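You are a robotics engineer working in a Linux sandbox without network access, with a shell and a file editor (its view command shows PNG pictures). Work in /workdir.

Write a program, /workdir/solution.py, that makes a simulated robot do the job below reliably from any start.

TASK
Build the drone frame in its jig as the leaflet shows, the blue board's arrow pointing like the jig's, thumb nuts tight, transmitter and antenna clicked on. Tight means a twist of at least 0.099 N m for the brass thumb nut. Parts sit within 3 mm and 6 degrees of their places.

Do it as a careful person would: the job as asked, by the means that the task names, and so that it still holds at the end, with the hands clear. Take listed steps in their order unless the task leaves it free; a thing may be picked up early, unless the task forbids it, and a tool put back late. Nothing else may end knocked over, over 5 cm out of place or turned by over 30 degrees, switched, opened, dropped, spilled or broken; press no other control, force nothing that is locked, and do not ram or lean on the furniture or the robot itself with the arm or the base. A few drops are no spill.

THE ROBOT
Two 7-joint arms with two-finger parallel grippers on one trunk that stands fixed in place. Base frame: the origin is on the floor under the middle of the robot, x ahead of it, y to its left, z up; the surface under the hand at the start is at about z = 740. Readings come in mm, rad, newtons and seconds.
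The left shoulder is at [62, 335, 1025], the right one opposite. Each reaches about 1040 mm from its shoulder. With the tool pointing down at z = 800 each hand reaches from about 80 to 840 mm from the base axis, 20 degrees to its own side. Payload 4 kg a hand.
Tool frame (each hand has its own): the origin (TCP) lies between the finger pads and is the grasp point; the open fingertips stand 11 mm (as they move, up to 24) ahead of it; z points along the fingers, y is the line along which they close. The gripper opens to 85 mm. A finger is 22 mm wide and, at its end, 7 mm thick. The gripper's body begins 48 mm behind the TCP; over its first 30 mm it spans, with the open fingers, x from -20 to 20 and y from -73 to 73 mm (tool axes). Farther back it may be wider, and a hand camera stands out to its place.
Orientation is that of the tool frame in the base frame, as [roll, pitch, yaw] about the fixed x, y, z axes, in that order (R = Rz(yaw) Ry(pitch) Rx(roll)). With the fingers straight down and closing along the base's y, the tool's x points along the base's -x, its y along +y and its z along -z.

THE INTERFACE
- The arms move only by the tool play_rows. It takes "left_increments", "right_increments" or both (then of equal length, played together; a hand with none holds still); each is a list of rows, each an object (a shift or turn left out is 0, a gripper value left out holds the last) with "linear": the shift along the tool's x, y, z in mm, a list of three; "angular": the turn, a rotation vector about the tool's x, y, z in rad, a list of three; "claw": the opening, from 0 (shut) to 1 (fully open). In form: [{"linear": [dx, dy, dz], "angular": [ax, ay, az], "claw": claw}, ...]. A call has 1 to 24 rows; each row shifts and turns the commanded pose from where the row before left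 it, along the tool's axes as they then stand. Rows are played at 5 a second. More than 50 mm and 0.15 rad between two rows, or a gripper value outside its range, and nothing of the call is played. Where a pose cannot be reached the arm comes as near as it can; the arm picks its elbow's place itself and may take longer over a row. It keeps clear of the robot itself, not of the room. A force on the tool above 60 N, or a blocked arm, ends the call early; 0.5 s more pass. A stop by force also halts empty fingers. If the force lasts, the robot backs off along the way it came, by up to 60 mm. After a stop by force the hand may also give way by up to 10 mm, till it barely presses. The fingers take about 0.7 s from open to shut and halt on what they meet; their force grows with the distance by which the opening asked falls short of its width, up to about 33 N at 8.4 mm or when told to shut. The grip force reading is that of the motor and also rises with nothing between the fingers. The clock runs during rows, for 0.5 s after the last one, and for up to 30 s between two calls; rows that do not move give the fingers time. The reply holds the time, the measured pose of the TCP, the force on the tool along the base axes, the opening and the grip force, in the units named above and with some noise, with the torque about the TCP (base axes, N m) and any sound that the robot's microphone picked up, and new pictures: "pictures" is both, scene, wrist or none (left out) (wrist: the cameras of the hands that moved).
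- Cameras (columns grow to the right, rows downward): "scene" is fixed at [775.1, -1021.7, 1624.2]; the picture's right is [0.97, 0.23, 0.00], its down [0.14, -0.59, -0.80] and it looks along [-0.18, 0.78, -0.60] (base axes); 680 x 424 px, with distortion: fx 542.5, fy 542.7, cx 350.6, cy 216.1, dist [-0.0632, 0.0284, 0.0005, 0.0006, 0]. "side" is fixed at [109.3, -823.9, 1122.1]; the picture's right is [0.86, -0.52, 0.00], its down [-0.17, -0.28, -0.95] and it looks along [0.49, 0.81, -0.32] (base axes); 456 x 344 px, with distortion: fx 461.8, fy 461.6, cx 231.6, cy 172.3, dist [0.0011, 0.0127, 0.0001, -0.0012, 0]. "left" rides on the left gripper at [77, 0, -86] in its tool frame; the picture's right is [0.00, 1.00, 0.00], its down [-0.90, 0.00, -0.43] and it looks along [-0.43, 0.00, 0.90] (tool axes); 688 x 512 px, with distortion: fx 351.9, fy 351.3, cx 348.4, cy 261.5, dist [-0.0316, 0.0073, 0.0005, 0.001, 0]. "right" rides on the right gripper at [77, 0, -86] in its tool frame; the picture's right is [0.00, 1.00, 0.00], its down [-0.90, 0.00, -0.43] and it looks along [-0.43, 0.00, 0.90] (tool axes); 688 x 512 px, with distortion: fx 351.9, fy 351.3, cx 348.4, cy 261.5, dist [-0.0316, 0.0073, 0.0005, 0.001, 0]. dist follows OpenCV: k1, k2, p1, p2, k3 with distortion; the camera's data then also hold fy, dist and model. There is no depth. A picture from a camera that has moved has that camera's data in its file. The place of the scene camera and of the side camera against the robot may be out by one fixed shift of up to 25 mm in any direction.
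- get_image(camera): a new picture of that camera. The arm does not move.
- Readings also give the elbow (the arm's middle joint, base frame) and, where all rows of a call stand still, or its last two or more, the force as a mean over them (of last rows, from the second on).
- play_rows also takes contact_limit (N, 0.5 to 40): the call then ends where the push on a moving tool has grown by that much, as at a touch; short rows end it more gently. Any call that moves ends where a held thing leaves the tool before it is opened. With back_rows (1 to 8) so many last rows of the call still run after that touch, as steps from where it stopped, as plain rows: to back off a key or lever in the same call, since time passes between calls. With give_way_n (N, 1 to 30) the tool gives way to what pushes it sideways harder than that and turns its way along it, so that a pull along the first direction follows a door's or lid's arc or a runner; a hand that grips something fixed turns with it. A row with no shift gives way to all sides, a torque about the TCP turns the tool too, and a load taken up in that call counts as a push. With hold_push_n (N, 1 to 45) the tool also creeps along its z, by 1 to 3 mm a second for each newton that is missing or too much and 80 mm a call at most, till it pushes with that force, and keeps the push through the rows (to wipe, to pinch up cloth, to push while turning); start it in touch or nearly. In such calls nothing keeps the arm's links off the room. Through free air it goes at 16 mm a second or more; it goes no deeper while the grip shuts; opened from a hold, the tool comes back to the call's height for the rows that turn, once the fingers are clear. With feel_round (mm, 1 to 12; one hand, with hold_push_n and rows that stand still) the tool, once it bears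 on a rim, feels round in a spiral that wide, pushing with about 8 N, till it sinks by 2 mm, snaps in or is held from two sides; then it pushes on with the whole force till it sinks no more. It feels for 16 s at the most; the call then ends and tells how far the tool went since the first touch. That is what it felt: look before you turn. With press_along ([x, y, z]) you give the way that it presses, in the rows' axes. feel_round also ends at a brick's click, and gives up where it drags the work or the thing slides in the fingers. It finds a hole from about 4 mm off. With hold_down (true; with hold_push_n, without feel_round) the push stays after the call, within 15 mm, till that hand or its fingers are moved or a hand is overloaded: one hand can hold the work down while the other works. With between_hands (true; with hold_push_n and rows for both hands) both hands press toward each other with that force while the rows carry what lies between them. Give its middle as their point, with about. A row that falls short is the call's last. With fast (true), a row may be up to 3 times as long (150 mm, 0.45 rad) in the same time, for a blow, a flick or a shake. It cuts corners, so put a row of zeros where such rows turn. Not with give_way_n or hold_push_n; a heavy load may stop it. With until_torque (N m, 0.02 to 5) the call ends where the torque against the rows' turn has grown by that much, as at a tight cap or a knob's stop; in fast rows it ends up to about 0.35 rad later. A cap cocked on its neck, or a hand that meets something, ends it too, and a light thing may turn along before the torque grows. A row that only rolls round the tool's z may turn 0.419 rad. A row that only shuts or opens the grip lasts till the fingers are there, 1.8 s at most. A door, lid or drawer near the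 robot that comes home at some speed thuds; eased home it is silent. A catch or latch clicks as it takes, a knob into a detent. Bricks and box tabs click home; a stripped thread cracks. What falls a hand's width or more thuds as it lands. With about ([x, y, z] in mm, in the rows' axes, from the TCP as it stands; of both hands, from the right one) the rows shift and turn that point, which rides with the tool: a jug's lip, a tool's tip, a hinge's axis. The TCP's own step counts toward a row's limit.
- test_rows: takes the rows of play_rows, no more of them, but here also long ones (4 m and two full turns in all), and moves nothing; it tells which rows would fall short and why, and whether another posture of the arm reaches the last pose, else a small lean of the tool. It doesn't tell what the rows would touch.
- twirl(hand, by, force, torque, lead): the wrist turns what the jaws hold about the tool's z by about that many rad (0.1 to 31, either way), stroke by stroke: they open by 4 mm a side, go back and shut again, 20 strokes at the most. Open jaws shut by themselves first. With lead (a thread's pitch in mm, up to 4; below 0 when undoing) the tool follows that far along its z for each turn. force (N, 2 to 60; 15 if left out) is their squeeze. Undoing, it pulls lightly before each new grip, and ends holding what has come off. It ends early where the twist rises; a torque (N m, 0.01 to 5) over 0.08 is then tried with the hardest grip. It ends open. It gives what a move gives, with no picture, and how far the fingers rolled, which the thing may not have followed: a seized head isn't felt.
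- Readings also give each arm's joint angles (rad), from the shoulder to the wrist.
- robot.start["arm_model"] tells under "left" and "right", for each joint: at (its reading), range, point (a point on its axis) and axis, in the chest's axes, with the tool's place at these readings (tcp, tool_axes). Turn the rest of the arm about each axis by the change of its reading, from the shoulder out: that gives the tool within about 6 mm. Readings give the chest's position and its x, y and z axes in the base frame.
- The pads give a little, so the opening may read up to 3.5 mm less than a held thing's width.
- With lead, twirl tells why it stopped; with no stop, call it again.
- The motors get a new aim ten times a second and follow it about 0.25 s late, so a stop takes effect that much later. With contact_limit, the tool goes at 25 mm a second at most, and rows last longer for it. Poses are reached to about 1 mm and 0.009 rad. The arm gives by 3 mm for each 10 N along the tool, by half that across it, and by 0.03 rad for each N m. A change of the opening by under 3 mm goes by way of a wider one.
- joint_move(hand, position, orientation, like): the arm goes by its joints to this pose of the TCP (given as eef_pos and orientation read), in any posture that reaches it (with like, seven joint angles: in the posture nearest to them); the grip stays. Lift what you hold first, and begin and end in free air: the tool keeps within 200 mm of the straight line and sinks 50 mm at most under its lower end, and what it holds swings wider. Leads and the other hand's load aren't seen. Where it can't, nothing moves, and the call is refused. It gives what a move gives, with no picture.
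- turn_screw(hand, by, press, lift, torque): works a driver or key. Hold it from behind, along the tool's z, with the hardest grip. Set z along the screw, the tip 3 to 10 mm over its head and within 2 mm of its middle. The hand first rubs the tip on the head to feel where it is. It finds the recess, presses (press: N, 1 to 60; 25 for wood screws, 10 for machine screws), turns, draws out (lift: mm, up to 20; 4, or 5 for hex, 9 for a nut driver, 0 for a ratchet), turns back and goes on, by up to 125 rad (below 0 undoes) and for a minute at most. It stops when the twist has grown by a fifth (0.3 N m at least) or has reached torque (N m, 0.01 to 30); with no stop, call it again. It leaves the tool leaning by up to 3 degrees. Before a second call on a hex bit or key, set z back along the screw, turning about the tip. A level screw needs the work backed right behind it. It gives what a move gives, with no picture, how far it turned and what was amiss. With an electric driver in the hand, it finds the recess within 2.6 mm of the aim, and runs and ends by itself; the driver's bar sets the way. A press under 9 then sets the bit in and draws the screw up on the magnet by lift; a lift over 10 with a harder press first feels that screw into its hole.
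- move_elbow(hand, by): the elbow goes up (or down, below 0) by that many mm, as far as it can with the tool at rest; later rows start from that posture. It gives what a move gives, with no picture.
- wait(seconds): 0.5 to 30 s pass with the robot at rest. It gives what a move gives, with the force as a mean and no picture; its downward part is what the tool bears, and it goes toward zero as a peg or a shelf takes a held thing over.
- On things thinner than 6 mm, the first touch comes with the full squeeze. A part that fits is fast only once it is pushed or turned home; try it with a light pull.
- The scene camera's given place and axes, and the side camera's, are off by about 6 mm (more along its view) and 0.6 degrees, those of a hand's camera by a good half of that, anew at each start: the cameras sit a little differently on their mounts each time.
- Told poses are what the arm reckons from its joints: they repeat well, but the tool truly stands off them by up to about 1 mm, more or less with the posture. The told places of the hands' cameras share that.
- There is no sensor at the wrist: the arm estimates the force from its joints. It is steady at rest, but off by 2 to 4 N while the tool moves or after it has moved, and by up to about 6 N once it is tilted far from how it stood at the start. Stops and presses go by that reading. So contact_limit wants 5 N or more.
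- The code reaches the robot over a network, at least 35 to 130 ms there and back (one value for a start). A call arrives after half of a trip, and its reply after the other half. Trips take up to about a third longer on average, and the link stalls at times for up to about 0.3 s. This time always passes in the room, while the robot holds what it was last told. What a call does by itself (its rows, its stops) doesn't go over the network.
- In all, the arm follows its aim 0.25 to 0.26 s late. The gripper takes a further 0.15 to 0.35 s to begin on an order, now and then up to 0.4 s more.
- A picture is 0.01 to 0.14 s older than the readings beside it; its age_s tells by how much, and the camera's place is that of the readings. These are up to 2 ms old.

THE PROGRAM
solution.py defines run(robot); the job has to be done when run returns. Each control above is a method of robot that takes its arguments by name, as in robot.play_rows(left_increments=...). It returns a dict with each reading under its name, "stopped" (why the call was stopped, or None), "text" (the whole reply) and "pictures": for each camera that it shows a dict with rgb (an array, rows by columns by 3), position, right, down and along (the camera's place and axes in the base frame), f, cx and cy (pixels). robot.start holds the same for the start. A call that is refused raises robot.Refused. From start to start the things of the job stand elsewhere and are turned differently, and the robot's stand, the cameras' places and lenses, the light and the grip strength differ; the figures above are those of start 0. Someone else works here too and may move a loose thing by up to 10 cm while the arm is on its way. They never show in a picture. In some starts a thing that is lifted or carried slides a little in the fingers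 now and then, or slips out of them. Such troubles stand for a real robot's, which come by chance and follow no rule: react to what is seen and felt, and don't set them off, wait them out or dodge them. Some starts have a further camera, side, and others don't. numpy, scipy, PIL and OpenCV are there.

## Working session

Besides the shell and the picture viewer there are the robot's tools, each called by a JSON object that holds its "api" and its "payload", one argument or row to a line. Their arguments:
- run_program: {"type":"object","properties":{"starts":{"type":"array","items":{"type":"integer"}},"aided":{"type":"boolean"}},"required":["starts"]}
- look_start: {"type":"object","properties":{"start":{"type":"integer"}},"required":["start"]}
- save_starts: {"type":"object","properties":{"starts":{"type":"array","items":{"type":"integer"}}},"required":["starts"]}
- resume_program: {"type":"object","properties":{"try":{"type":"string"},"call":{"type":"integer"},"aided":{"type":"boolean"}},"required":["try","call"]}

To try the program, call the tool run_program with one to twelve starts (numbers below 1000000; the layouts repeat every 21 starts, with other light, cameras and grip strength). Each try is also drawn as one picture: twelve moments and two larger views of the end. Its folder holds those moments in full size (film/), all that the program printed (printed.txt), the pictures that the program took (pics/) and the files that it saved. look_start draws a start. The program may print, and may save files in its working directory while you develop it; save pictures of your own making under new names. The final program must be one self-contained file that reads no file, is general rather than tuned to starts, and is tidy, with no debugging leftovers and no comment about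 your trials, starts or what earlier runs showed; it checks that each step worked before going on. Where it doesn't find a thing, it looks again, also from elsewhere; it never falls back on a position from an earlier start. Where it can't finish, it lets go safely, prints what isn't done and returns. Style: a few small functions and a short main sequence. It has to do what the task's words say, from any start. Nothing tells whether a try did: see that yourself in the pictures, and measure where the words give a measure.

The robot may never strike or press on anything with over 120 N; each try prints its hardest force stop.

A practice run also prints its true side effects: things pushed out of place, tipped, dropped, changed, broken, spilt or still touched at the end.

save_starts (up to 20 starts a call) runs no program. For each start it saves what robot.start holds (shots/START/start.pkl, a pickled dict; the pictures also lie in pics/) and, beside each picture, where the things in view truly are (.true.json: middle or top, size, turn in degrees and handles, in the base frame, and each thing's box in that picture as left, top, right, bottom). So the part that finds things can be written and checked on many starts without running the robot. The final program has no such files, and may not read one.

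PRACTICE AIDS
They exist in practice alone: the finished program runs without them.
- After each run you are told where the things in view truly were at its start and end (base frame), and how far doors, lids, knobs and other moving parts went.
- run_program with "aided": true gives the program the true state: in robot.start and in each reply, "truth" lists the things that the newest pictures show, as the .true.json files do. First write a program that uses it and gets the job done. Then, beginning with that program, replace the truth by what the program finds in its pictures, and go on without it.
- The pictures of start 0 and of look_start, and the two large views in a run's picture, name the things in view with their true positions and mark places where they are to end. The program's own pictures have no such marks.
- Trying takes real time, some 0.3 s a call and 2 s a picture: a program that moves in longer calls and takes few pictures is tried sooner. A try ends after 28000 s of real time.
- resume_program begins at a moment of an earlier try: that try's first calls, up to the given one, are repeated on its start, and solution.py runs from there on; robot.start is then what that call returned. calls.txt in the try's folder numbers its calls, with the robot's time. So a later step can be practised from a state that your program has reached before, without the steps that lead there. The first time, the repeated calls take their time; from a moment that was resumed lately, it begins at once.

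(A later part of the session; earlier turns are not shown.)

```bash
cd /workdir && cat src/a_geometry.py src/b_parts.py
```

```text
"""Builds the drone frame in its jig, step by step as the leaflet shows.

Every part has a small solid model. Parts are found by their colours in the hand cameras' pictures and
located by fitting the model's edges. Poses are 4 x 4 matrices; lengths are in mm, angles in rad.
"""
import re
from collections import Counter, namedtuple
from contextlib import suppress
from functools import cache, cached_property
from itertools import product

import cv2
import numpy as np
from scipy.linalg import block_diag
from scipy.spatial.transform import Rotation

X, Y, Z = np.eye(3)
RANDOM = np.random.default_rng(0)


class Failed(Exception):
    """A step did not work, but may be tried again."""


class Lost(Exception):
    """The job cannot be finished."""


# ---------------------------------------------------------------- poses

def pose(position=(0, 0, 0), rotvec=(0, 0, 0)):
    out = np.eye(4)
    out[:3, :3] = cv2.Rodrigues(np.array(rotvec, float))[0]
    out[:3, 3] = position
    return out


def turn(rotvec):
    return pose(rotvec=rotvec)


def inverse(frame):
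    out = np.eye(4)
    out[:3, :3] = frame[:3, :3].T
    out[:3, 3] = -frame[:3, 3] @ frame[:3, :3]
    return out


def apply(frame, points):
    return np.asarray(points, float) @ frame[:3, :3].T + frame[:3, 3]


def nudged(frame, step):
    """The frame shifted by step[:3] and turned by step[3:] about its own origin."""
    out = turn(step[3:]) @ frame
    out[:3, 3] = frame[:3, 3] + step[:3]
    return out


def difference(goal, frame):
    """The step that nudges frame onto goal."""
    spin = Rotation.from_matrix(goal[:3, :3] @ frame[:3, :3].T).as_rotvec()
    return np.r_[goal[:3, 3] - frame[:3, 3], spin]


def norm(vectors):
    return np.sqrt(np.square(vectors).sum(-1))


def unit(vectors):
    return vectors / (norm(vectors)[..., None] + 1e-9)


def wrapped(angle):
    return (angle + np.pi) % (2 * np.pi) - np.pi


def angle(a, b):
    return np.arccos(np.clip((a * b).sum(-1), -1, 1))


def swing(start, end):
    """The shortest turn from one direction to another."""
    return unit(np.cross(start, end)) * angle(start, end)


def tilt(frames):
    return angle(frames[..., :3, 2], Z)


# ---------------------------------------------------------------- solid models

def block(paint, x, y, half_x, half_y, low, high, corner=0.0):
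    return paint, (x, y, half_x, half_y, corner, low, high)


def rod(paint, x, y, radius, low, high):
    return block(paint, x, y, radius, radius, low, high, radius)


def mirrored(solid, signs=((1, 1), (1, -1))):
    paint, (x, y, *rest) = solid
    return [(paint, (a * x, b * y, *rest)) for a, b in signs]


CORNERS = np.array([(1, 1), (-1, 1), (-1, -1), (1, -1)])


def fourfold(solid):
    return mirrored(solid, CORNERS)


def arrow(paint, y, z, tail, neck, tip, shaft, head):
    side = [(tail, shaft), (neck, shaft), (neck, head)]
    outline = [(x, -w) for x, w in side] + [(tip, 0)] + side[::-1]
    return paint, np.array([(x, y + w, z) for x, w in outline], float)


def spread(length, step, least=0):
    """Evenly spaced fractions of a length."""
    count = max(least, int(length / step + 0.63))
    return (np.arange(count) + 0.5) / max(count, 1)


def outline(solid, step):
    """Points round a solid's ground plan, and their outward normals."""
    x, y, half_x, half_y, corner = solid[:5]
    hubs = (x, y) + CORNERS * (half_x - corner, half_y - corner)
    points, normals = [], []
    for k in range(4):
        arc = (k + spread(corner * np.pi / 2, step, 3 * (corner > 1))) * np.pi / 2
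        along = spread(norm(hubs[k] - hubs[k - 1]), step)[:, None]
        angles = np.r_[np.full(len(along), k * np.pi / 2), arc]
        normals.append(np.c_[np.cos(angles), np.sin(angles)])
        centres = np.r_[hubs[k - 1] + along * (hubs[k] - hubs[k - 1]), np.tile(hubs[k], (len(arc), 1))]
        points.append(centres + corner * normals[-1])
    return np.vstack(points), np.vstack(normals)


def plan_distance(solids, x, y):
    """Signed distance from the solids' ground plans."""
    dx = np.abs(x - solids[:, 0]) - solids[:, 2] + solids[:, 4]
    dy = np.abs(y - solids[:, 1]) - solids[:, 3] + solids[:, 4]
    return np.hypot(np.maximum(dx, 0), np.maximum(dy, 0)) + np.minimum(np.maximum(dx, dy), 0) - solids[:, 4]


def distance(solids, points):
    """Signed distance of each point from the nearest solid."""
    flat = plan_distance(solids, points[:, :1], points[:, 1:2])
    up = np.maximum(solids[:, 5] - points[:, 2:], points[:, 2:] - solids[:, 6])
    return (np.hypot(np.maximum(flat, 0), np.maximum(up, 0)) + np.minimum(np.maximum(flat, up), 0)).min(1)


def hidden(solids, points, eye):
    """Tells for each point whether a solid lies between it and the eye."""
    rays = eye - points + 1e-9
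    low = np.c_[solids[:, :2] - solids[:, 2:4], solids[:, 5]]
    high = np.c_[solids[:, :2] + solids[:, 2:4], solids[:, 6]]
    enter, leave = 0.0, 1.0
    for k in range(3):
        a, b = ((side[:, k] - points[:, k, None]) / rays[:, k, None] for side in (low, high))
        enter, leave = np.maximum(enter, np.minimum(a, b)), np.minimum(leave, np.maximum(a, b))
    i, j = np.nonzero(enter < leave)
    start, ray = points[i, :2], rays[i, :2]
    nearest = ((solids[j, :2] - start) * ray).sum(1) / (ray * ray).sum(1)
    out = np.zeros(len(points), bool)
    for t in (np.clip(nearest, enter[i, j], leave[i, j]), (enter[i, j] + leave[i, j]) / 2):
        out[i[plan_distance(solids[j], *(start + t[:, None] * ray).T) < 0]] = True
    return out


class Shape:
    """A rigid thing made of upright rounded blocks, with holes and printed arrows. Only a share of its rims may be sharp."""

    def __init__(self, pieces, arrows=(), step=2.0, sharp=1.0):
        self.pieces, self.arrows, self.sharp = pieces, arrows, sharp
        self.solids = np.array([solid for paint, solid in pieces if paint != "hole"], float)
        rims = [self.rim(paint, solid, top, step) for paint, solid in pieces if paint for top in (1, 0)]
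        self.rims = np.vstack([np.zeros((0, 10))] + rims + [self.printed(corners, step) for _, corners in arrows])
        self.flanks = np.array([(*(s[:2] + signs * (s[2:4] - s[4])), s[5] + f * (s[6] - s[5]), s[4], *signs)
                                for s in (np.array(solid) for paint, solid in pieces if paint not in (None, "hole"))
                                for signs in CORNERS for f in spread(s[6] - s[5], step, 1)] * 2)
        self.skin = np.vstack([np.c_[ring, np.full(len(ring), z)] for s in self.solids
                               for ring in [outline(s, 5)[0]]
                               for z in np.linspace(s[5], s[6], 2 + int((s[6] - s[5]) / 5))])
        self.middle = (self.skin.min(0) + self.skin.max(0)) / 2
        self.radius = norm(self.skin - self.middle).max()
        self.flip = pose(2 * self.middle * Z, X * np.pi)

    @cached_property
    def patches(self):
        """Some points on each paint, and some on the upper edges."""
        found = {"edge": [self.rims[self.rims[:, 8] > 0, :3] + 0.15 * self.rims[self.rims[:, 8] > 0, 6:9]]}
        holes = np.array([solid for paint, solid in self.pieces if paint == "hole"]).reshape(-1, 7)
        for paint, solid in self.pieces:
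            ring, normals = outline(solid, 2)
            plan = solid[:2] + RANDOM.uniform(-1, 1, (int(solid[2] * solid[3]), 2)) * solid[2:4]
            plan = plan[plan_distance(np.array([solid]), *plan.T) < -0.5]
            points = np.vstack([np.c_[plan, np.full(len(plan), solid[6] + 0.15)]]
                               + [np.c_[ring + 0.1 * normals, np.full(len(ring), z)]
                                  for z in np.arange(solid[5] + 1.5, solid[6] - 1, 3)])
            points = points[(distance(self.solids, points) > 0) & (distance(self.solids, points + 4 * Z) > 0)
                            & (plan_distance(holes, points[:, :1], points[:, 1:2]) > 0.5).all(1)]
            for ink, corners in self.arrows:
                inked = np.array([cv2.pointPolygonTest(np.float32(corners[:, :2]), p[:2], False) > 0 for p in points])
                found.setdefault(ink, []).append(points[inked > 0])
                points = points[inked == 0]
            if paint not in (None, "hole"):
                found.setdefault(paint, []).append(points)
        if len(holes) and self.radius < 25:
            found["hole"] = [holes[:, [0, 1, 6]] + (*corner * 0.4, 0.15) for corner in CORNERS]
        return {paint: RANDOM.permutation(np.vstack(points))[:70 if paint == "edge" else 35]
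                for paint, points in found.items()}

    def rim(self, paint, solid, top, step):
        """Rows of point, tangent, way out of the material and weight along an upper or lower edge."""
        ring, normals = outline(solid, step)
        ones, up = np.ones(len(ring)), 2 * top - 1
        points = np.c_[ring, solid[5 + top] * ones]
        out = np.c_[-normals if paint == "hole" else normals, up * ones]
        weight = (2 if paint == "hole" else 1) * (1 if solid[5 + top] else 0.3)
        rows = np.c_[points, -normals[:, 1], normals[:, 0], 0 * ones, out, weight * ones]
        if paint == "hole":
            return rows
        rows[distance(self.solids, points + out * 0.1) < 0, 8] *= -1
        return rows[distance(self.solids, points + out * (0.1, 0.1, -0.1)) > 0]

    @staticmethod
    def printed(corners, step):
        return np.array([(*(a + f * (b - a)), *unit(b - a), *Z, 1) for a, b in zip(corners, np.roll(corners, 1, 0))
                         for f in spread(norm(b - a), step * 0.7)])

    def edges(self, eye):
        """The rims, and the upright outlines as they are seen from eye; those not there have no weight."""
        hubs, radius, signs = self.flanks[:, :3], self.flanks[:, 3], self.flanks[:, 4:]
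        to_eye = eye[:2] - hubs[:, :2]
        side = np.repeat((1, -1), len(hubs) // 2)
        bearing = np.arctan2(to_eye[:, 1], to_eye[:, 0]) + side * np.arccos(np.minimum(radius / norm(to_eye), 1))
        out = np.c_[np.cos(bearing), np.sin(bearing), 0 * bearing]
        steep = np.minimum(1.4 * norm(to_eye) / norm(eye - hubs), 1)
        weight = (out[:, :2] * signs >= 0).all(1) * (norm(to_eye) > radius + 5) * steep
        flanks = np.c_[hubs + radius[:, None] * out, np.tile(Z, (len(hubs), 1)), out, weight]
        return np.vstack([self.rims, flanks])


# ---------------------------------------------------------------- the kit

TABLE = 740.0
BED = 24.0
STUD = np.array([42.0, 21.0])
PIN = 15.25
ENDS = ((1, 1), (-1, 1))


def motor_arm(paint):
    return Shape([block("grey", 34, 0, 54, 6.29, 0, 5, 2), rod("hole", 0, 0, 2.1, 0, 5), rod("hole", -15, 0, 1.7, 0, 5),
                  rod("metal", 88.1, 0, 14.9, 0, 5), rod(paint, 88.1, 0, 13.85, 8.2, 20.7),
                  rod("orange", 88.1, 0, 11.8, 20.7, 20.8), rod("metal", 88.1, 0, 2.5, 20.8, 34),
                  block("black", 47, 0, 27, 2.95, 5, 5.9),
                  block("black", 28.05, 0, 4.1, 6.43, 0, 5.9), block("black", 58.1, 0, 4.1, 6.43, 0, 5.9)])


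SHAPES = {
    "jig": Shape([block("white", 0, 0, 124.77, 112.28, 0, 9.2, 10.5), block("grey", 0, 0, 68, 17.82, 9.2, 23.8),
                  *mirrored(block("grey", 76.2, 0, 9.1, 33.2, 9.2, 23.8), ENDS),
                  *mirrored(block("grey", 83.2, 0, 2.77, 33.9, 9.2, 28.2), ENDS),
                  *mirrored(block("grey", 86.05, 0, 0.15, 34.13, 9.2, 29.9), ENDS),
                  *fourfold(block("grey", 76.2, 31.7, 9.1, 2.2, 9.2, 28.2)),
                  *fourfold(block("grey", 76.55, 33.98, 9.45, 0.15, 9.2, 29.9)),
                  *fourfold(rod("grey", 98.57, 88.41, 10.8, 9.2, 26.8))],
                 [arrow("orange", -85, 9.2, -29.9, 3.1, 29.8, 7.1, 20.2),
                  arrow("orange", 0, 9.2, 91.1, 107.6, 120.8, 3.5, 10.2)], step=3),
    "finger pads": Shape([*mirrored(block("black", -0.8, 46.75, 9.8, 4.15, -24, 10.65)),
                          *mirrored(block(None, 0, 58, 7.5, 8, -30, 5)), *mirrored(block(None, 0, 56, 14, 15, -60, -22))],
                         step=1),
    "leaflet": Shape([block(None, 0, 150, 211, 150, -9, 0), block(None, 0, 150, 175, 150, -120, 0),
                      block("red", -164, 137, 9, 7, 0, 0.1), block("brass", -133, 84, 7, 7, 0, 0.1),
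                      block("teal", 21, 61, 8, 5, 0, 0.1), block("teal", 143, 46, 8, 5, 0, 0.1)]),
    "bottom plate": Shape([block("black", 0, 0, 80.1, 29, 0, 3, 6), *fourfold(rod("metal", *STUD, 2, 3, 49.6)),
                           *fourfold(rod("metal", 32.36, 9.51, 1.35, 3, 6.8))]),
    "orange arm": motor_arm("orange"),
    "silver arm": motor_arm("metal"),
    "middle plate": Shape([block("grey", 0, 0, 79.1, 28.1, 0, 2, 5.4), *fourfold(rod("hole", *STUD, 2.1, 0, 2)),
                           *fourfold(rod("brass", PIN, PIN, 1.95, 2, 21.2)),
                           *mirrored(rod("faint", -66, 10, 1.44, 2, 8.1))]),
    "transmitter": Shape([block("metal", 0, 0, 13.1, 14.1, 0, 10, 2.45), rod("brass", -5, 0, 2.5, 10, 15.5),
                          *mirrored(rod("hole", 0, 10, 1.7, 0, 10))], step=1.5),
    "red board": Shape([block("red", 0, 0, 20.6, 20.6, 0, 6.5, 4.35), *fourfold(rod("hole", PIN, PIN, 2.05, 0, 6.5))]),
    "blue board": Shape([block("blue", 0, 0, 19.46, 19.46, 3.1, 5, 3), block("metal", -16, 0, 3.54, 4.27, 5, 7),
                         *fourfold(rod("white", PIN, PIN, 3.8, 0, 7.5)), *fourfold(rod("hole", PIN, PIN, 2.2, 0, 7.5)),
                         *mirrored(block("white", 0, 16.5, 9, 3, 3.1, 7.7))],
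                        [arrow("white", 0, 5.1, -6.24, 5.87, 16.08, 2.77, 7.74)]),
    "spacer": Shape([rod("purple", 0, 0, 5.45, 0, 30), rod("hole", 0, 0, 2.17, 0, 30)], step=1.2),
    "camera": Shape([*mirrored(rod("orange", 0, 21, 8.4, 0, 18)), *mirrored(rod("hole", 0, 21, 5.93, 0, 18)),
                     *mirrored(block("orange", 15, 13.55, 8.86, 2.83, 0, 18)), block("black", 13, 0, 8.9, 10.75, 0.5, 19),
                     block(None, 27.5, 0, 5, 6.5, 3.5, 16.5)], step=1.5),
    "top plate": Shape([block("grey", 0, 0, 52.1, 28.1, 0, 2, 5.4), block("teal", 0, 0, 25.85, 17.93, 2, 3.7, 0.5),
                        *fourfold(rod("hole", *STUD, 2.1, 0, 2))]),
    "nut": Shape([rod("brass", 0, 0, 7.75, 3.3, 10.5), rod("brass", 0, 0, 5.7, 0, 3.3), rod("hole", 0, 0, 2.2, 0, 10.5)],
                 step=1.2),
    "antenna": Shape([rod("brass", 0, 0, 5.9, 0, 12.8), rod("black", 0, 0, 1.86, 12.8, 44),
                      rod("red", 0, 0, 7.9, 44, 56.3)], step=1.5, sharp=0.7),
}
# How many ways round a part fits its seat.
WAYS = {"bottom plate": 2, "top plate": 2, "red board": 4, "spacer": 16, "nut": 16, "antenna": 16}
CLICKING = ("transmitter", "antenna")
FASTENED = (*CLICKING, "nut")


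def ways_round(kind, seat):
    return [seat @ turn(Z * yaw) for yaw in np.linspace(0, 2 * np.pi, WAYS.get(kind, 1), endpoint=False)]


def fingertip(gap):
    """How far the fingertips stand ahead of the TCP."""
    return np.sqrt(57.5 ** 2 - (gap / 2 - 5.7) ** 2) - 32.9


@cache
def gripper(gap, whole=True):
    """The hand in the tool frame, or just as much of it as its own camera sees."""
    tip, inner = fingertip(gap), gap / 2
    pieces = [piece for half_x, near, far, low, high in (
        (11, inner, inner + 7.3, tip - 37.5, tip), (7.5, inner + 7, inner + 13, tip - 22, tip - 6.5),
        (8, inner + 7, inner + 17, tip - 38, tip - 22),
        (14, inner + 1, inner + 23, tip - 44, tip - 37), (15, inner + 3, inner + 32, tip - 56, tip - 44),
        (20, inner + 4, min(inner + 42, 73), -60, tip - 52), (20, 0, 60, -100, -48))
        for piece in mirrored(block(None, 0, (near + far) / 2, half_x, (far - near) / 2, low, high))]
    body = [rod(None, 0, 0, 45, -260, -100), block(None, 68, 0, 31, 22, -165, -82), block(None, -43, 0, 12, 20, -120, -82)]
    return Shape(pieces + body * whole)
```

```bash
cd /workdir && cat src/c_vision.py src/d_finding.py
```

```text
# ---------------------------------------------------------------- measuring

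class Guess:
    """A pose, with what was known of it before the newest pictures."""

    def __init__(self, place, shift, spin):
        self.expect(shift, spin, place)

    def expect(self, shift, spin, place=None, axes=np.eye(3)):
        """Takes the pose as known to within that shift along, and that spin about, the given axes."""
        self.pose = self.expected = self.pose if place is None else place
        self.doubt = np.kron(np.eye(2), axes) * np.r_[np.ones(3) * shift, np.ones(3) * spin]


class Thing(Guess):
    """A thing of some kind. Once it is built in, its seat is its pose in the jig."""

    def __init__(self, kind, place, shift=10.0, spin=0.2):
        super().__init__(place, shift, spin)
        self.kind, self.shape, self.seat = kind, SHAPES[kind], None

    @property
    def middle(self):
        return apply(self.pose, self.shape.middle)

    @property
    def skin(self):
        return apply(self.pose, self.shape.skin)

    def near(self, things, room=40):
        middle, room = self.middle, room + self.shape.radius
        return [other for other in things if other is not self and norm(other.middle - middle) < other.shape.radius + room]


def camera_pose(picture):
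    axes = np.transpose([picture[name] for name in ("right", "down", "along")])
    return pose(picture["position"], Rotation.from_matrix(axes).as_rotvec())


HUES = {"orange": (18, 11, 0.62), "brass": (45, 11, 0.42), "red": (356, 12, 0.55), "purple": (277, 22, 0.3),
        "blue": (220, 18, 0.48), "teal": (170, 20, 0.3), "wood": (29, 10, 0.25)}
PAINTS = [*HUES, "black", "metal", "grey", "white", "hole", "edge", "faint"]


def paint_maps(rgb, lab):
    """Takes colours in which the table is (1, 1, 1)."""
    def over(values, limit, width):
        return np.clip((values - limit) / width + 0.5, 0, 1)

    hue, saturation, value = cv2.split(cv2.cvtColor(rgb, cv2.COLOR_RGB2HSV))
    maps = [over(-np.abs((hue - middle + 180) % 360 - 180), -half, 6) * over(saturation, least, 0.16)
            * over(value, 0.22, 0.1) for middle, half, least in HUES.values()]
    plain, filled = over(-saturation, -0.3, 0.16), cv2.morphologyEx(value, cv2.MORPH_CLOSE, np.ones((13, 13)))
    slope = np.hypot(*(norm(cv2.Sobel(lab, cv2.CV_32F, *order)) for order in ((1, 0), (0, 1))))
    fine, coarse = (cv2.GaussianBlur(lab[..., 0], (0, 0), blur) for blur in (0.7, 2.5))
    contrast = np.sqrt(cv2.GaussianBlur((fine - coarse) ** 2, (0, 0), 2))
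    maps += [over(-value, -0.58, 0.3) * over(-saturation * value, -0.14, 0.1), plain, plain * over(value, 0.55, 0.3),
             plain * over(value, 1.05, 0.5), over(1 - value / (filled + 0.01), 0.15, 0.3),
             cv2.GaussianBlur(over(slope, 20, 24), (0, 0), 1.2), over(contrast, 1.2, 1.6)]
    return np.uint8(100 * np.stack(maps, -1))


class View:
    """A hand camera's picture without its distortion."""

    def __init__(self, hand, picture):
        self.hand, self.fingers = hand, gripper(round(hand.gap), False)
        self.tool = camera_pose(picture) @ inverse(hand.mount)
        self.tool[:3, 3] = hand.tool[:3, 3]
        self.error = Guess(pose(), 0.05, 0.0003)
        self.focal, self.centre = np.array([picture["f"], picture["fy"]]), np.array([picture["cx"], picture["cy"]])
        lens = np.r_[np.c_[np.diag(self.focal), self.centre], [Z]]
        self.size = np.array(picture["rgb"].shape[1::-1])
        grid = cv2.initUndistortRectifyMap(lens, np.array(picture["dist"], float), None, lens, self.size, cv2.CV_32FC1)
        self.rgb = cv2.remap(picture["rgb"], *grid, cv2.INTER_CUBIC)
        self.lab = cv2.GaussianBlur(cv2.cvtColor(self.rgb / np.float32(255), cv2.COLOR_RGB2Lab), (0, 0), 0.6)

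    @cached_property
    def paints(self):
        """How much each pixel looks like each paint, from 0 to 100; the fingers' own pixels tell nothing."""
        maps = paint_maps(cv2.GaussianBlur(self.rgb / np.float32(self.hand.grey), (0, 0), 0.7), self.lab)
        coarse = np.stack(np.meshgrid(*(np.arange(1.5, side, 4) for side in self.size)), -1)
        back = inverse(self.tool)
        covered = hidden(self.fingers.solids, apply(back, self.spot(coarse.reshape(-1, 2), 0)),
                         apply(back, self.camera[:3, 3]))
        covered = cv2.dilate(np.uint8(covered).reshape(coarse.shape[:2]), np.ones((3, 3)))
        covered[[0, -1]] = covered[:, [0, -1]] = 1
        maps[cv2.resize(covered, self.size, interpolation=cv2.INTER_NEAREST) > 0] = 25
        return maps

    def paint_at(self, points, paint):
        pixels = (self.pixels(points) + 0.5).astype(int)
        index = np.ravel_multi_index((pixels[..., 1], pixels[..., 0]), self.size[::-1], "clip")
        return self.paints.take(index * len(PAINTS) + PAINTS.index(paint)) / 100

    @property
    def camera(self):
        return self.tool @ self.hand.mount @ self.hand.mounting.pose @ self.error.pose

    def pixels(self, points):
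        camera = self.camera
        local = camera[:3, :3].T @ (points.reshape(-1, 3).T - camera[:3, 3:])
        pixels = local[:2] / np.maximum(local[2], 1) * self.focal[:, None] + self.centre[:, None]
        return pixels.T.reshape(*points.shape[:-1], 2)

    def spot(self, pixels, height):
        """Where the rays through these pixels reach that height."""
        eye, pixels = self.camera[:3, 3], np.atleast_2d(pixels)
        rays = apply(self.camera, np.c_[(pixels - self.centre) / self.focal, np.ones(len(pixels))]) - eye
        return eye + rays * (height - eye[2]) / np.minimum(rays[:, 2:], -1e-3)

    def sees(self, points, things=()):
        eye = self.camera[:3, 3]
        seen, rays = (np.abs(self.pixels(points) - self.size / 2) < self.size / 2 - 8).all(1), unit(points - eye)
        for place, shape in [(self.tool, self.fingers)] + [(thing.pose, thing.shape) for thing in things]:
            middle = apply(place, shape.middle) - eye
            near = seen & ((rays @ middle) ** 2 > middle @ middle - shape.radius ** 2)
            if near.any():
                back = inverse(place)
                seen[near] = ~hidden(shape.solids, apply(back, points[near]), apply(back, eye))
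        return seen

    def edges(self, thing, others, reach):
        """The thing's visible edge points and, across each, the offset and clearness of the nearest edge seen."""
        rows = thing.shape.edges(apply(inverse(thing.pose), self.camera[:3, 3]))
        rows = rows[rows[:, 9] > 0]
        rows = rows[self.sees(apply(thing.pose, rows[:, :3] + 0.15 * rows[:, 6:9]), [thing, *others])]
        points = apply(thing.pose, rows[:, :3])
        pixels = self.pixels(points)
        along = unit(self.pixels(apply(thing.pose, rows[:, :3] + 0.1 * rows[:, 3:6])) - pixels)
        across = along[:, ::-1] * (1, -1)
        steps = np.arange(-reach - 1.5, reach + 1.6, 0.5)
        lines = pixels[:, None] + steps[:, None] * across[:, None]
        profile = sum(sample(self.lab, lines + k * along[:, None]) for k in (-1, 0, 1)) / 3
        slope = norm(profile[:, 2:] - profile[:, :-2])
        before, here, after, steps = slope[:, :-2], slope[:, 1:-1], slope[:, 2:], steps[2:-2]
        merit = (here >= before) * (here > after) * np.sqrt(here) * np.exp(-1.4 * (steps / reach) ** 2)
        best = np.arange(len(rows)), merit.argmax(1)
        bend = np.minimum(before[best] - 2 * here[best] + after[best], -1e-6)
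        offset = steps[best[1]] + np.clip((before[best] - after[best]) / bend, -1, 1) / 4
        return points, across, rows[:, 9], offset, (merit[best] > 0) * np.clip(here[best] / 4 - 0.2, 0, 1)

    def levers(self, points, across):
        """How the points move across their edges in the picture when they move in the room."""
        camera = self.camera
        local = apply(inverse(camera), points)
        flat = across * self.focal / local[:, 2:]
        return np.c_[flat, -(flat * local[:, :2]).sum(1) / local[:, 2]] @ camera[:3, :3].T


def sample(image, pixels):
    if not pixels.size:
        return np.zeros(pixels.shape[:2] + image.shape[2:])
    return cv2.remap(image, pixels.astype(np.float32, order="C"), None, cv2.INTER_CUBIC, borderMode=cv2.BORDER_REPLICATE)


def fit(body, views, others=(), reaches=(8, 5, 3, 2, 2)):
    """Moves a body of things as one, and the cameras as far as they are in doubt, until its edges lie on those seen."""
    guesses = [body[0], *(view.error for view in views), *dict.fromkeys(view.hand.mounting for view in views)]
    slots = dict(zip(guesses, np.arange(6 * len(guesses)).reshape(-1, 6)))
    neighbours = {thing: thing.near(others) for thing in body}
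    trust = block_diag(*(np.linalg.inv(guess.doubt @ guess.doubt.T) for guess in guesses))
    for reach in reaches:
        normal, pull = trust.copy(), trust @ np.concatenate([difference(g.expected, g.pose) for g in guesses])
        for view, thing in product(views, body):
            points, across, weight, offset, clearness = view.edges(thing, neighbours[thing], reach)
            levers, camera = view.levers(points, across), view.camera
            by_camera = -np.c_[levers @ camera[:3, :3], np.cross(points - camera[:3, 3], levers) @ camera[:3, :3]]
            rows = np.c_[levers, np.cross(points - body[0].pose[:3, 3], levers), by_camera, by_camera]
            weight = weight * clearness / (1 + (4 * offset / reach) ** 2)
            index = np.r_[slots[body[0]], slots[view.error], slots[view.hand.mounting]]
            normal[np.ix_(index, index)] += rows.T @ (rows * weight[:, None])
            pull[index] += rows.T @ (weight * offset)
        step, back = np.linalg.solve(normal, pull), inverse(body[0].pose)
        for guess in guesses:
            guess.pose = nudged(guess.pose, step[slots[guess]])
        for thing in body[1:]:
            thing.pose = body[0].pose @ back @ thing.pose


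def agreement(thing, views, others=()):
    """The share of the thing's visible edges that the pictures bear out."""
    found = [view.edges(thing, thing.near(others), 4)[2:] for view in views]
    weight, offset, clearness = np.hstack(found)
    return (weight * np.minimum(2 * clearness, 1) * np.exp(-offset ** 2 / 1.5)).sum() / (thing.shape.sharp * weight.sum() + 5)


# ---------------------------------------------------------------- finding

def table_colour(views):
    colours = np.vstack([view.rgb[:300:6, ::6].reshape(-1, 3) for view in views]).astype(float)
    plain = (np.ptp(colours, axis=1) < 0.3 * colours.max(1)) & (colours.max(1) > 0.6 * np.median(colours))
    return np.median(colours[plain], axis=0)


def table_edge(views, side):
    """How far to that side the table reaches."""
    for y in range(300, 700, 10):
        strip = np.array([(x, side * y, TABLE) for x in range(330, 1000, 10)])
        if (np.max([view.paint_at(strip, "grey") for view in views], 0) > 0.6).mean() < 0.1:
            break
    return y


# For each kind: the paint that gives it away, and the least and greatest half width of a patch of it.
MARKS = {"jig": ("orange", 7, 17), "spacer": ("purple", 2.5, 9), "top plate": ("teal", 4, 24), "red board": ("red", 9, 30),
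         "blue board": ("blue", 2.5, 24), "antenna": ("red", 4, 13), "nut": ("brass", 3, 12),
         "camera": ("orange", 3, 14), "orange arm": ("orange", 8, 20), "silver arm": ("orange", 1.2, 16),
         "middle plate": ("brass", 0.8, 4.5), "transmitter": ("brass", 0.8, 5), "bottom plate": ("black", 11, 45)}
STRAPS = ("black", 3, 9)
TWINS = {"orange arm": "silver arm", "silver arm": "orange arm"}


def seeds(kind, mark, view, known):
    """Spots where a thing of this kind may show the mark, but for those that belong to a known thing."""
    (paint, thinnest, thickest), eye = mark, view.camera[:3, 3]
    mask = cv2.morphologyEx(np.uint8(view.paints[..., PAINTS.index(paint)] > 35), cv2.MORPH_CLOSE, np.ones((7, 7)))
    depth = cv2.distanceTransform(mask, cv2.DIST_L2, 3)
    smooth = cv2.GaussianBlur(depth, (0, 0), 2)
    rows, columns = np.nonzero((smooth == cv2.dilate(smooth, np.ones((17, 17)))) & (depth > 0))
    spots = view.spot(np.c_[columns, rows], TABLE + 4 + SHAPES[kind].patches[paint][:, 2].mean())
    widths = depth[rows, columns] * apply(inverse(view.camera), spots)[:, 2] / view.focal[0]
    on_table = (spots[:, 0] > 200) & (spots[:, 0] < 1080) & (np.abs(spots[:, 1]) < view.hand.edge + 10)
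    spots = spots[(widths > thinnest) & (widths < thickest) & on_table]
    covers = [thing for thing in known if thing.kind not in ("jig", "top plate") and thing.seat is None]
    theirs = np.vstack([-1e4 * X] + [apply(thing.pose, thing.shape.patches.get(paint, np.zeros((0, 3)))) for thing in known])
    return [(paint, eye, spot) for spot in spots[view.sees(spots, covers)]
            if norm(np.cross(theirs - eye, unit(spot - eye))).min() > 4]


def resemblance(shape, places, views, paints=None):
    """For each pose, how well the pictures show the shape's paints and edges there."""
    shares = []
    for paint in paints or shape.patches:
        points = shape.patches[paint] @ places[:, :3, :3].transpose(0, 2, 1) + places[:, None, :3, 3]
        shares += [np.mean([view.paint_at(points, paint).mean(1) for view in views], 0)] * (1 + (paint == "edge"))
    return np.exp(np.log(np.add(shares, 0.05)).mean(0))


def shaken(shape, places, spread):
    count = len(places)
    size = spread * RANDOM.uniform(0.2, 1.3, (count, 1)) * np.where(RANDOM.random((count, 1)) < 0.5, 1, (1, 1, 0, 0, 0, 1))
    step = RANDOM.normal(size=(count, 6)) * size
    out = places.copy()
    out[:, :3, :3] = Rotation.from_rotvec(step[:, 3:] / shape.radius).as_matrix() @ places[:, :3, :3]
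    out[:, :3, 3] += step[:, :3] + (places[:, :3, :3] - out[:, :3, :3]) @ shape.middle
    return out


def lowest(shape, places):
    return places[..., 2, 3] + (places[..., 2, :3] @ shape.skin[::3].T).min(-1)


def search(shape, seed, floors, leans, views, trials):
    """For each lean, the pose that fits the pictures best of those with the seed's paint on its ray; the best first."""
    (paint, eye, spot), count, brood = seed, trials * len(leans), 20
    angles = np.c_[RANDOM.uniform(-np.pi, np.pi, count), np.repeat(leans, trials), RANDOM.uniform(-np.pi, np.pi, count)]
    toppled = min(leans) > 0.7
    if toppled and shape.radius > 60:
        angles[:, 0] = np.pi * (angles[:, 0] > 0) + RANDOM.normal(0, 0.25, count)
    places = np.tile(pose(), (count, 1, 1))
    places[:, :3, :3] = Rotation.from_euler("zxz", angles).as_matrix()
    heights = TABLE + RANDOM.choice(floors, count) - lowest(shape, places)
    marks = np.einsum("nij,nj->ni", places[:, :3, :3], RANDOM.choice(shape.patches[paint], count))
    places[:, :3, 3] = eye + np.outer(heights + marks[:, 2] - eye[2], spot - eye) / (spot - eye)[2] - marks
    for size in np.geomspace(2 + shape.radius / 8, 0.7, 14):
        scores = resemblance(shape, places, views, (paint, "edge") * toppled) * (lowest(shape, places) > TABLE - 5)
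        scores = (scores * (places[:, 2, 2] + 12) / 13).reshape(len(leans), -1)
        best = places.reshape(len(leans), -1, 4, 4)[np.arange(len(leans)), scores.argmax(1)]
        if scores.max() < 0.3 - size / 100:
            return []
        places = shaken(shape, np.repeat(best, brood, 0), size)
        places[::brood] = best
    return [best[k] for k in np.argsort(-scores.max(1)) if scores[k].max() > max(0.34, 0.9 * scores.max())]


def likeness(thing, views, others=()):
    """From 0 to 1: how well the pictures show this thing at its pose, as far as nothing hides it."""
    shares = []
    for paint, points in thing.shape.patches.items():
        points = apply(thing.pose, points)
        seen = np.concatenate([view.paint_at(points[view.sees(points, [thing, *thing.near(others)])], paint)
                               for view in views])
        shares.append((seen.sum() + 1) / (len(seen) + 2))
    return agreement(thing, views, others) * np.exp(np.log(shares).mean())


def absent(thing, view, others):
    """Tells whether the thing's telling paint and its edges are missing where the picture should show them."""
    paint = MARKS[thing.kind][0]
    points = apply(thing.pose, thing.shape.patches[paint])
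    seen = view.paint_at(points[view.sees(points, others)], paint)
    return len(seen) > 14 and seen.mean() < 0.06 and agreement(thing, [view], others) < 0.15


def refit(thing, views, others=()):
    """Fits a thing from its expected pose, and from the likeliest of many within its doubt. Tells its likeness."""
    starts, results = [thing.expected], []
    for best in np.zeros((2, 6)):
        for size, count in ((1, 200), (0.5, 80), (0.25, 60)):
            steps = np.r_[[best], best + size * RANDOM.normal(size=(count, 6))]
            places = np.array([nudged(thing.expected, thing.doubt @ step) for step in steps])
            best = steps[np.argmax(resemblance(thing.shape, places, views) - norm(steps) / 100)]
        starts.append(nudged(thing.expected, thing.doubt @ best))
    for thing.pose in starts:
        fit([thing], views, others, (7, 5, 3, 2, 2))
        strain = norm(np.linalg.solve(thing.doubt, difference(thing.pose, thing.expected)))
        results.append((likeness(thing, views, others) - strain / 100, thing.pose))
    score, thing.pose = max(results, key=lambda result: result[0])
    fit([thing], views, others, (3, 2))
    return score


def oriented(thing, views, others=()):
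    """Of the poses that look nearly alike, the one that fits best; in doubt, the right way up."""
    flips = [turn(Z * np.pi * k / 2) for k in np.arange(4 / WAYS.get(thing.kind, 1))] + [thing.shape.flip]
    rivals = [Thing(thing.kind, thing.pose @ flip, 8, 3 / thing.shape.radius) for flip in flips]
    doubt = 0.05 if thing.kind in (*TWINS, "nut", "antenna") else 1
    return max(rivals, key=lambda rival: likeness(rival, views, others) - doubt * (tilt(rival.pose) > 2))


def candidates(kind, seed, views, known, thorough):
    """Things that may be at a seed, with their scores. A thorough search also tries them toppled in every way."""
    shape, spot = SHAPES[kind], seed[2]
    views = sorted((view for view in views if view.sees(spot[None])[0]),
                   key=lambda view: norm(view.camera[:3, 3] - spot) + 200 * (view.hand.shoulder[1] * spot[1] < 0))[:4]
    floors = [0, 0, 9, 11, BED, *{thing.seat[2, 3] + thing.shape.solids[0, 6] for thing in known
                                  if thing.seat is not None and norm(thing.middle - spot) < thing.shape.radius + 50}]
    leans = [0, 0, 0, 0, 0.1, 0.25] + ([0.8, 1.57] if shape.radius < 38 else [0.2, 0.3])
    places = search(shape, seed, floors, leans, views[:3], 125)[:1]
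    for leans in ([0, 0.1, 0.2, 0.3, 0.4, 0.5, 0.65], [0.8, 1.2, 1.57, 1.57, 1.57, 2, 2.4, 2.4, 3]) * thorough:
        places += search(shape, seed, floors, leans, views[:3], 400)[:2]
    for place in places:
        thing = oriented(Thing(kind, place), views[:3], known)
        fit([thing], views, known, (8, 6, 4, 3, 2, 2))
        yield scored(thing, views, known)


def scored(thing, views, known):
    """The thing the right way round, after its score: less if it is toppled or seen only once, none if its twin fits better."""
    thing = oriented(thing, views[:3], known)
    score = likeness(thing, views, known)
    if thing.kind in TWINS and likeness(Thing(TWINS[thing.kind], thing.pose), views, known) > score:
        score = 0
    trace("candidate", thing, score, len(views))
    return score * (max(thing.pose[2, 2], 0) + 6) / 7 * (1 if len(views) > 1 else 0.7), thing


def detect(kind, count, views, known, hints=()):
    """Up to so many things of this kind besides the known things. Hints are poses to try first, and to search round."""
    found = []
    for thing in (Thing(kind, place, 2, 1.5 / SHAPES[kind].radius) for place in hints):
        if near := [view for view in views if view.sees(thing.middle[None])[0]][-4:]:
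            refit(thing, near, known)
            found.append(scored(thing, near, known))
    paint, thinnest, _ = MARKS[kind]
    for mark in [MARKS[kind]] + ([(paint, thinnest / 3, thinnest)] + [STRAPS] * (kind in TWINS)) * bool(hints):
        queue, tried = [seed for view in views for seed in seeds(kind, mark, view, known)], []
        for seed in sorted(queue, key=lambda seed: sum(norm(seed[2] - hint[:3, 3]) for hint in hints[:1])):
            sure = distinct([thing for score, thing in found if score > 0.55 - 0.1 * bool(hints and tried)], known)
            if len(sure) < count and clearance(seed[2][None], sure)[0] > 2 \
                    and all(norm(seed[2] - spot) > 3 + 2 * mark[1] for spot in tried):
                tried.append(seed[2])
                found += candidates(kind, seed, views, known, bool(hints) and len(tried) < 9)
    return distinct([thing for score, thing in sorted(found, key=lambda pair: -pair[0]) if score > 0.25], known)[:count]


def distinct(things, known):
    """Those of the things that rest on something and don't stick in a known or an earlier one."""
    kept = []
    for thing in things:
        skin = thing.skin
        room, height = clearance(skin, [*known, *kept]), skin[:, 2].min() - TABLE
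        if height > -8 and (height < 45 or room.min() < 5) and (room < -0.7).mean() < 0.4 \
                and all(norm(thing.middle - other.middle) > 0.6 * thing.shape.radius
                        for other in [*known, *kept] if abs(other.shape.radius - thing.shape.radius) < 1):
            kept.append(thing)
    return kept


def find_leaflet(jig, views):
    places = np.array([jig.pose @ pose((x, y, 0), Z * yaw) @ turn(X * np.pi / 3)
                       for x, y, yaw in product(range(-200, 201, 7), range(125, 260, 5), np.linspace(-0.14, 0.14, 9))])
    views = [view for view in views if view.sees(apply(jig.pose, [(0, 230, 60)]))[0]]
    return Thing("leaflet", places[resemblance(SHAPES["leaflet"], places, views).argmax()])


def clearance(points, things):
    """Each point's distance from the nearest of the things."""
    return np.min([np.full(len(points), 99.0)] + [distance(thing.shape.solids, apply(inverse(thing.pose), points))
                   for thing in things if norm(points - thing.middle).min() < thing.shape.radius + 30], axis=0)
```

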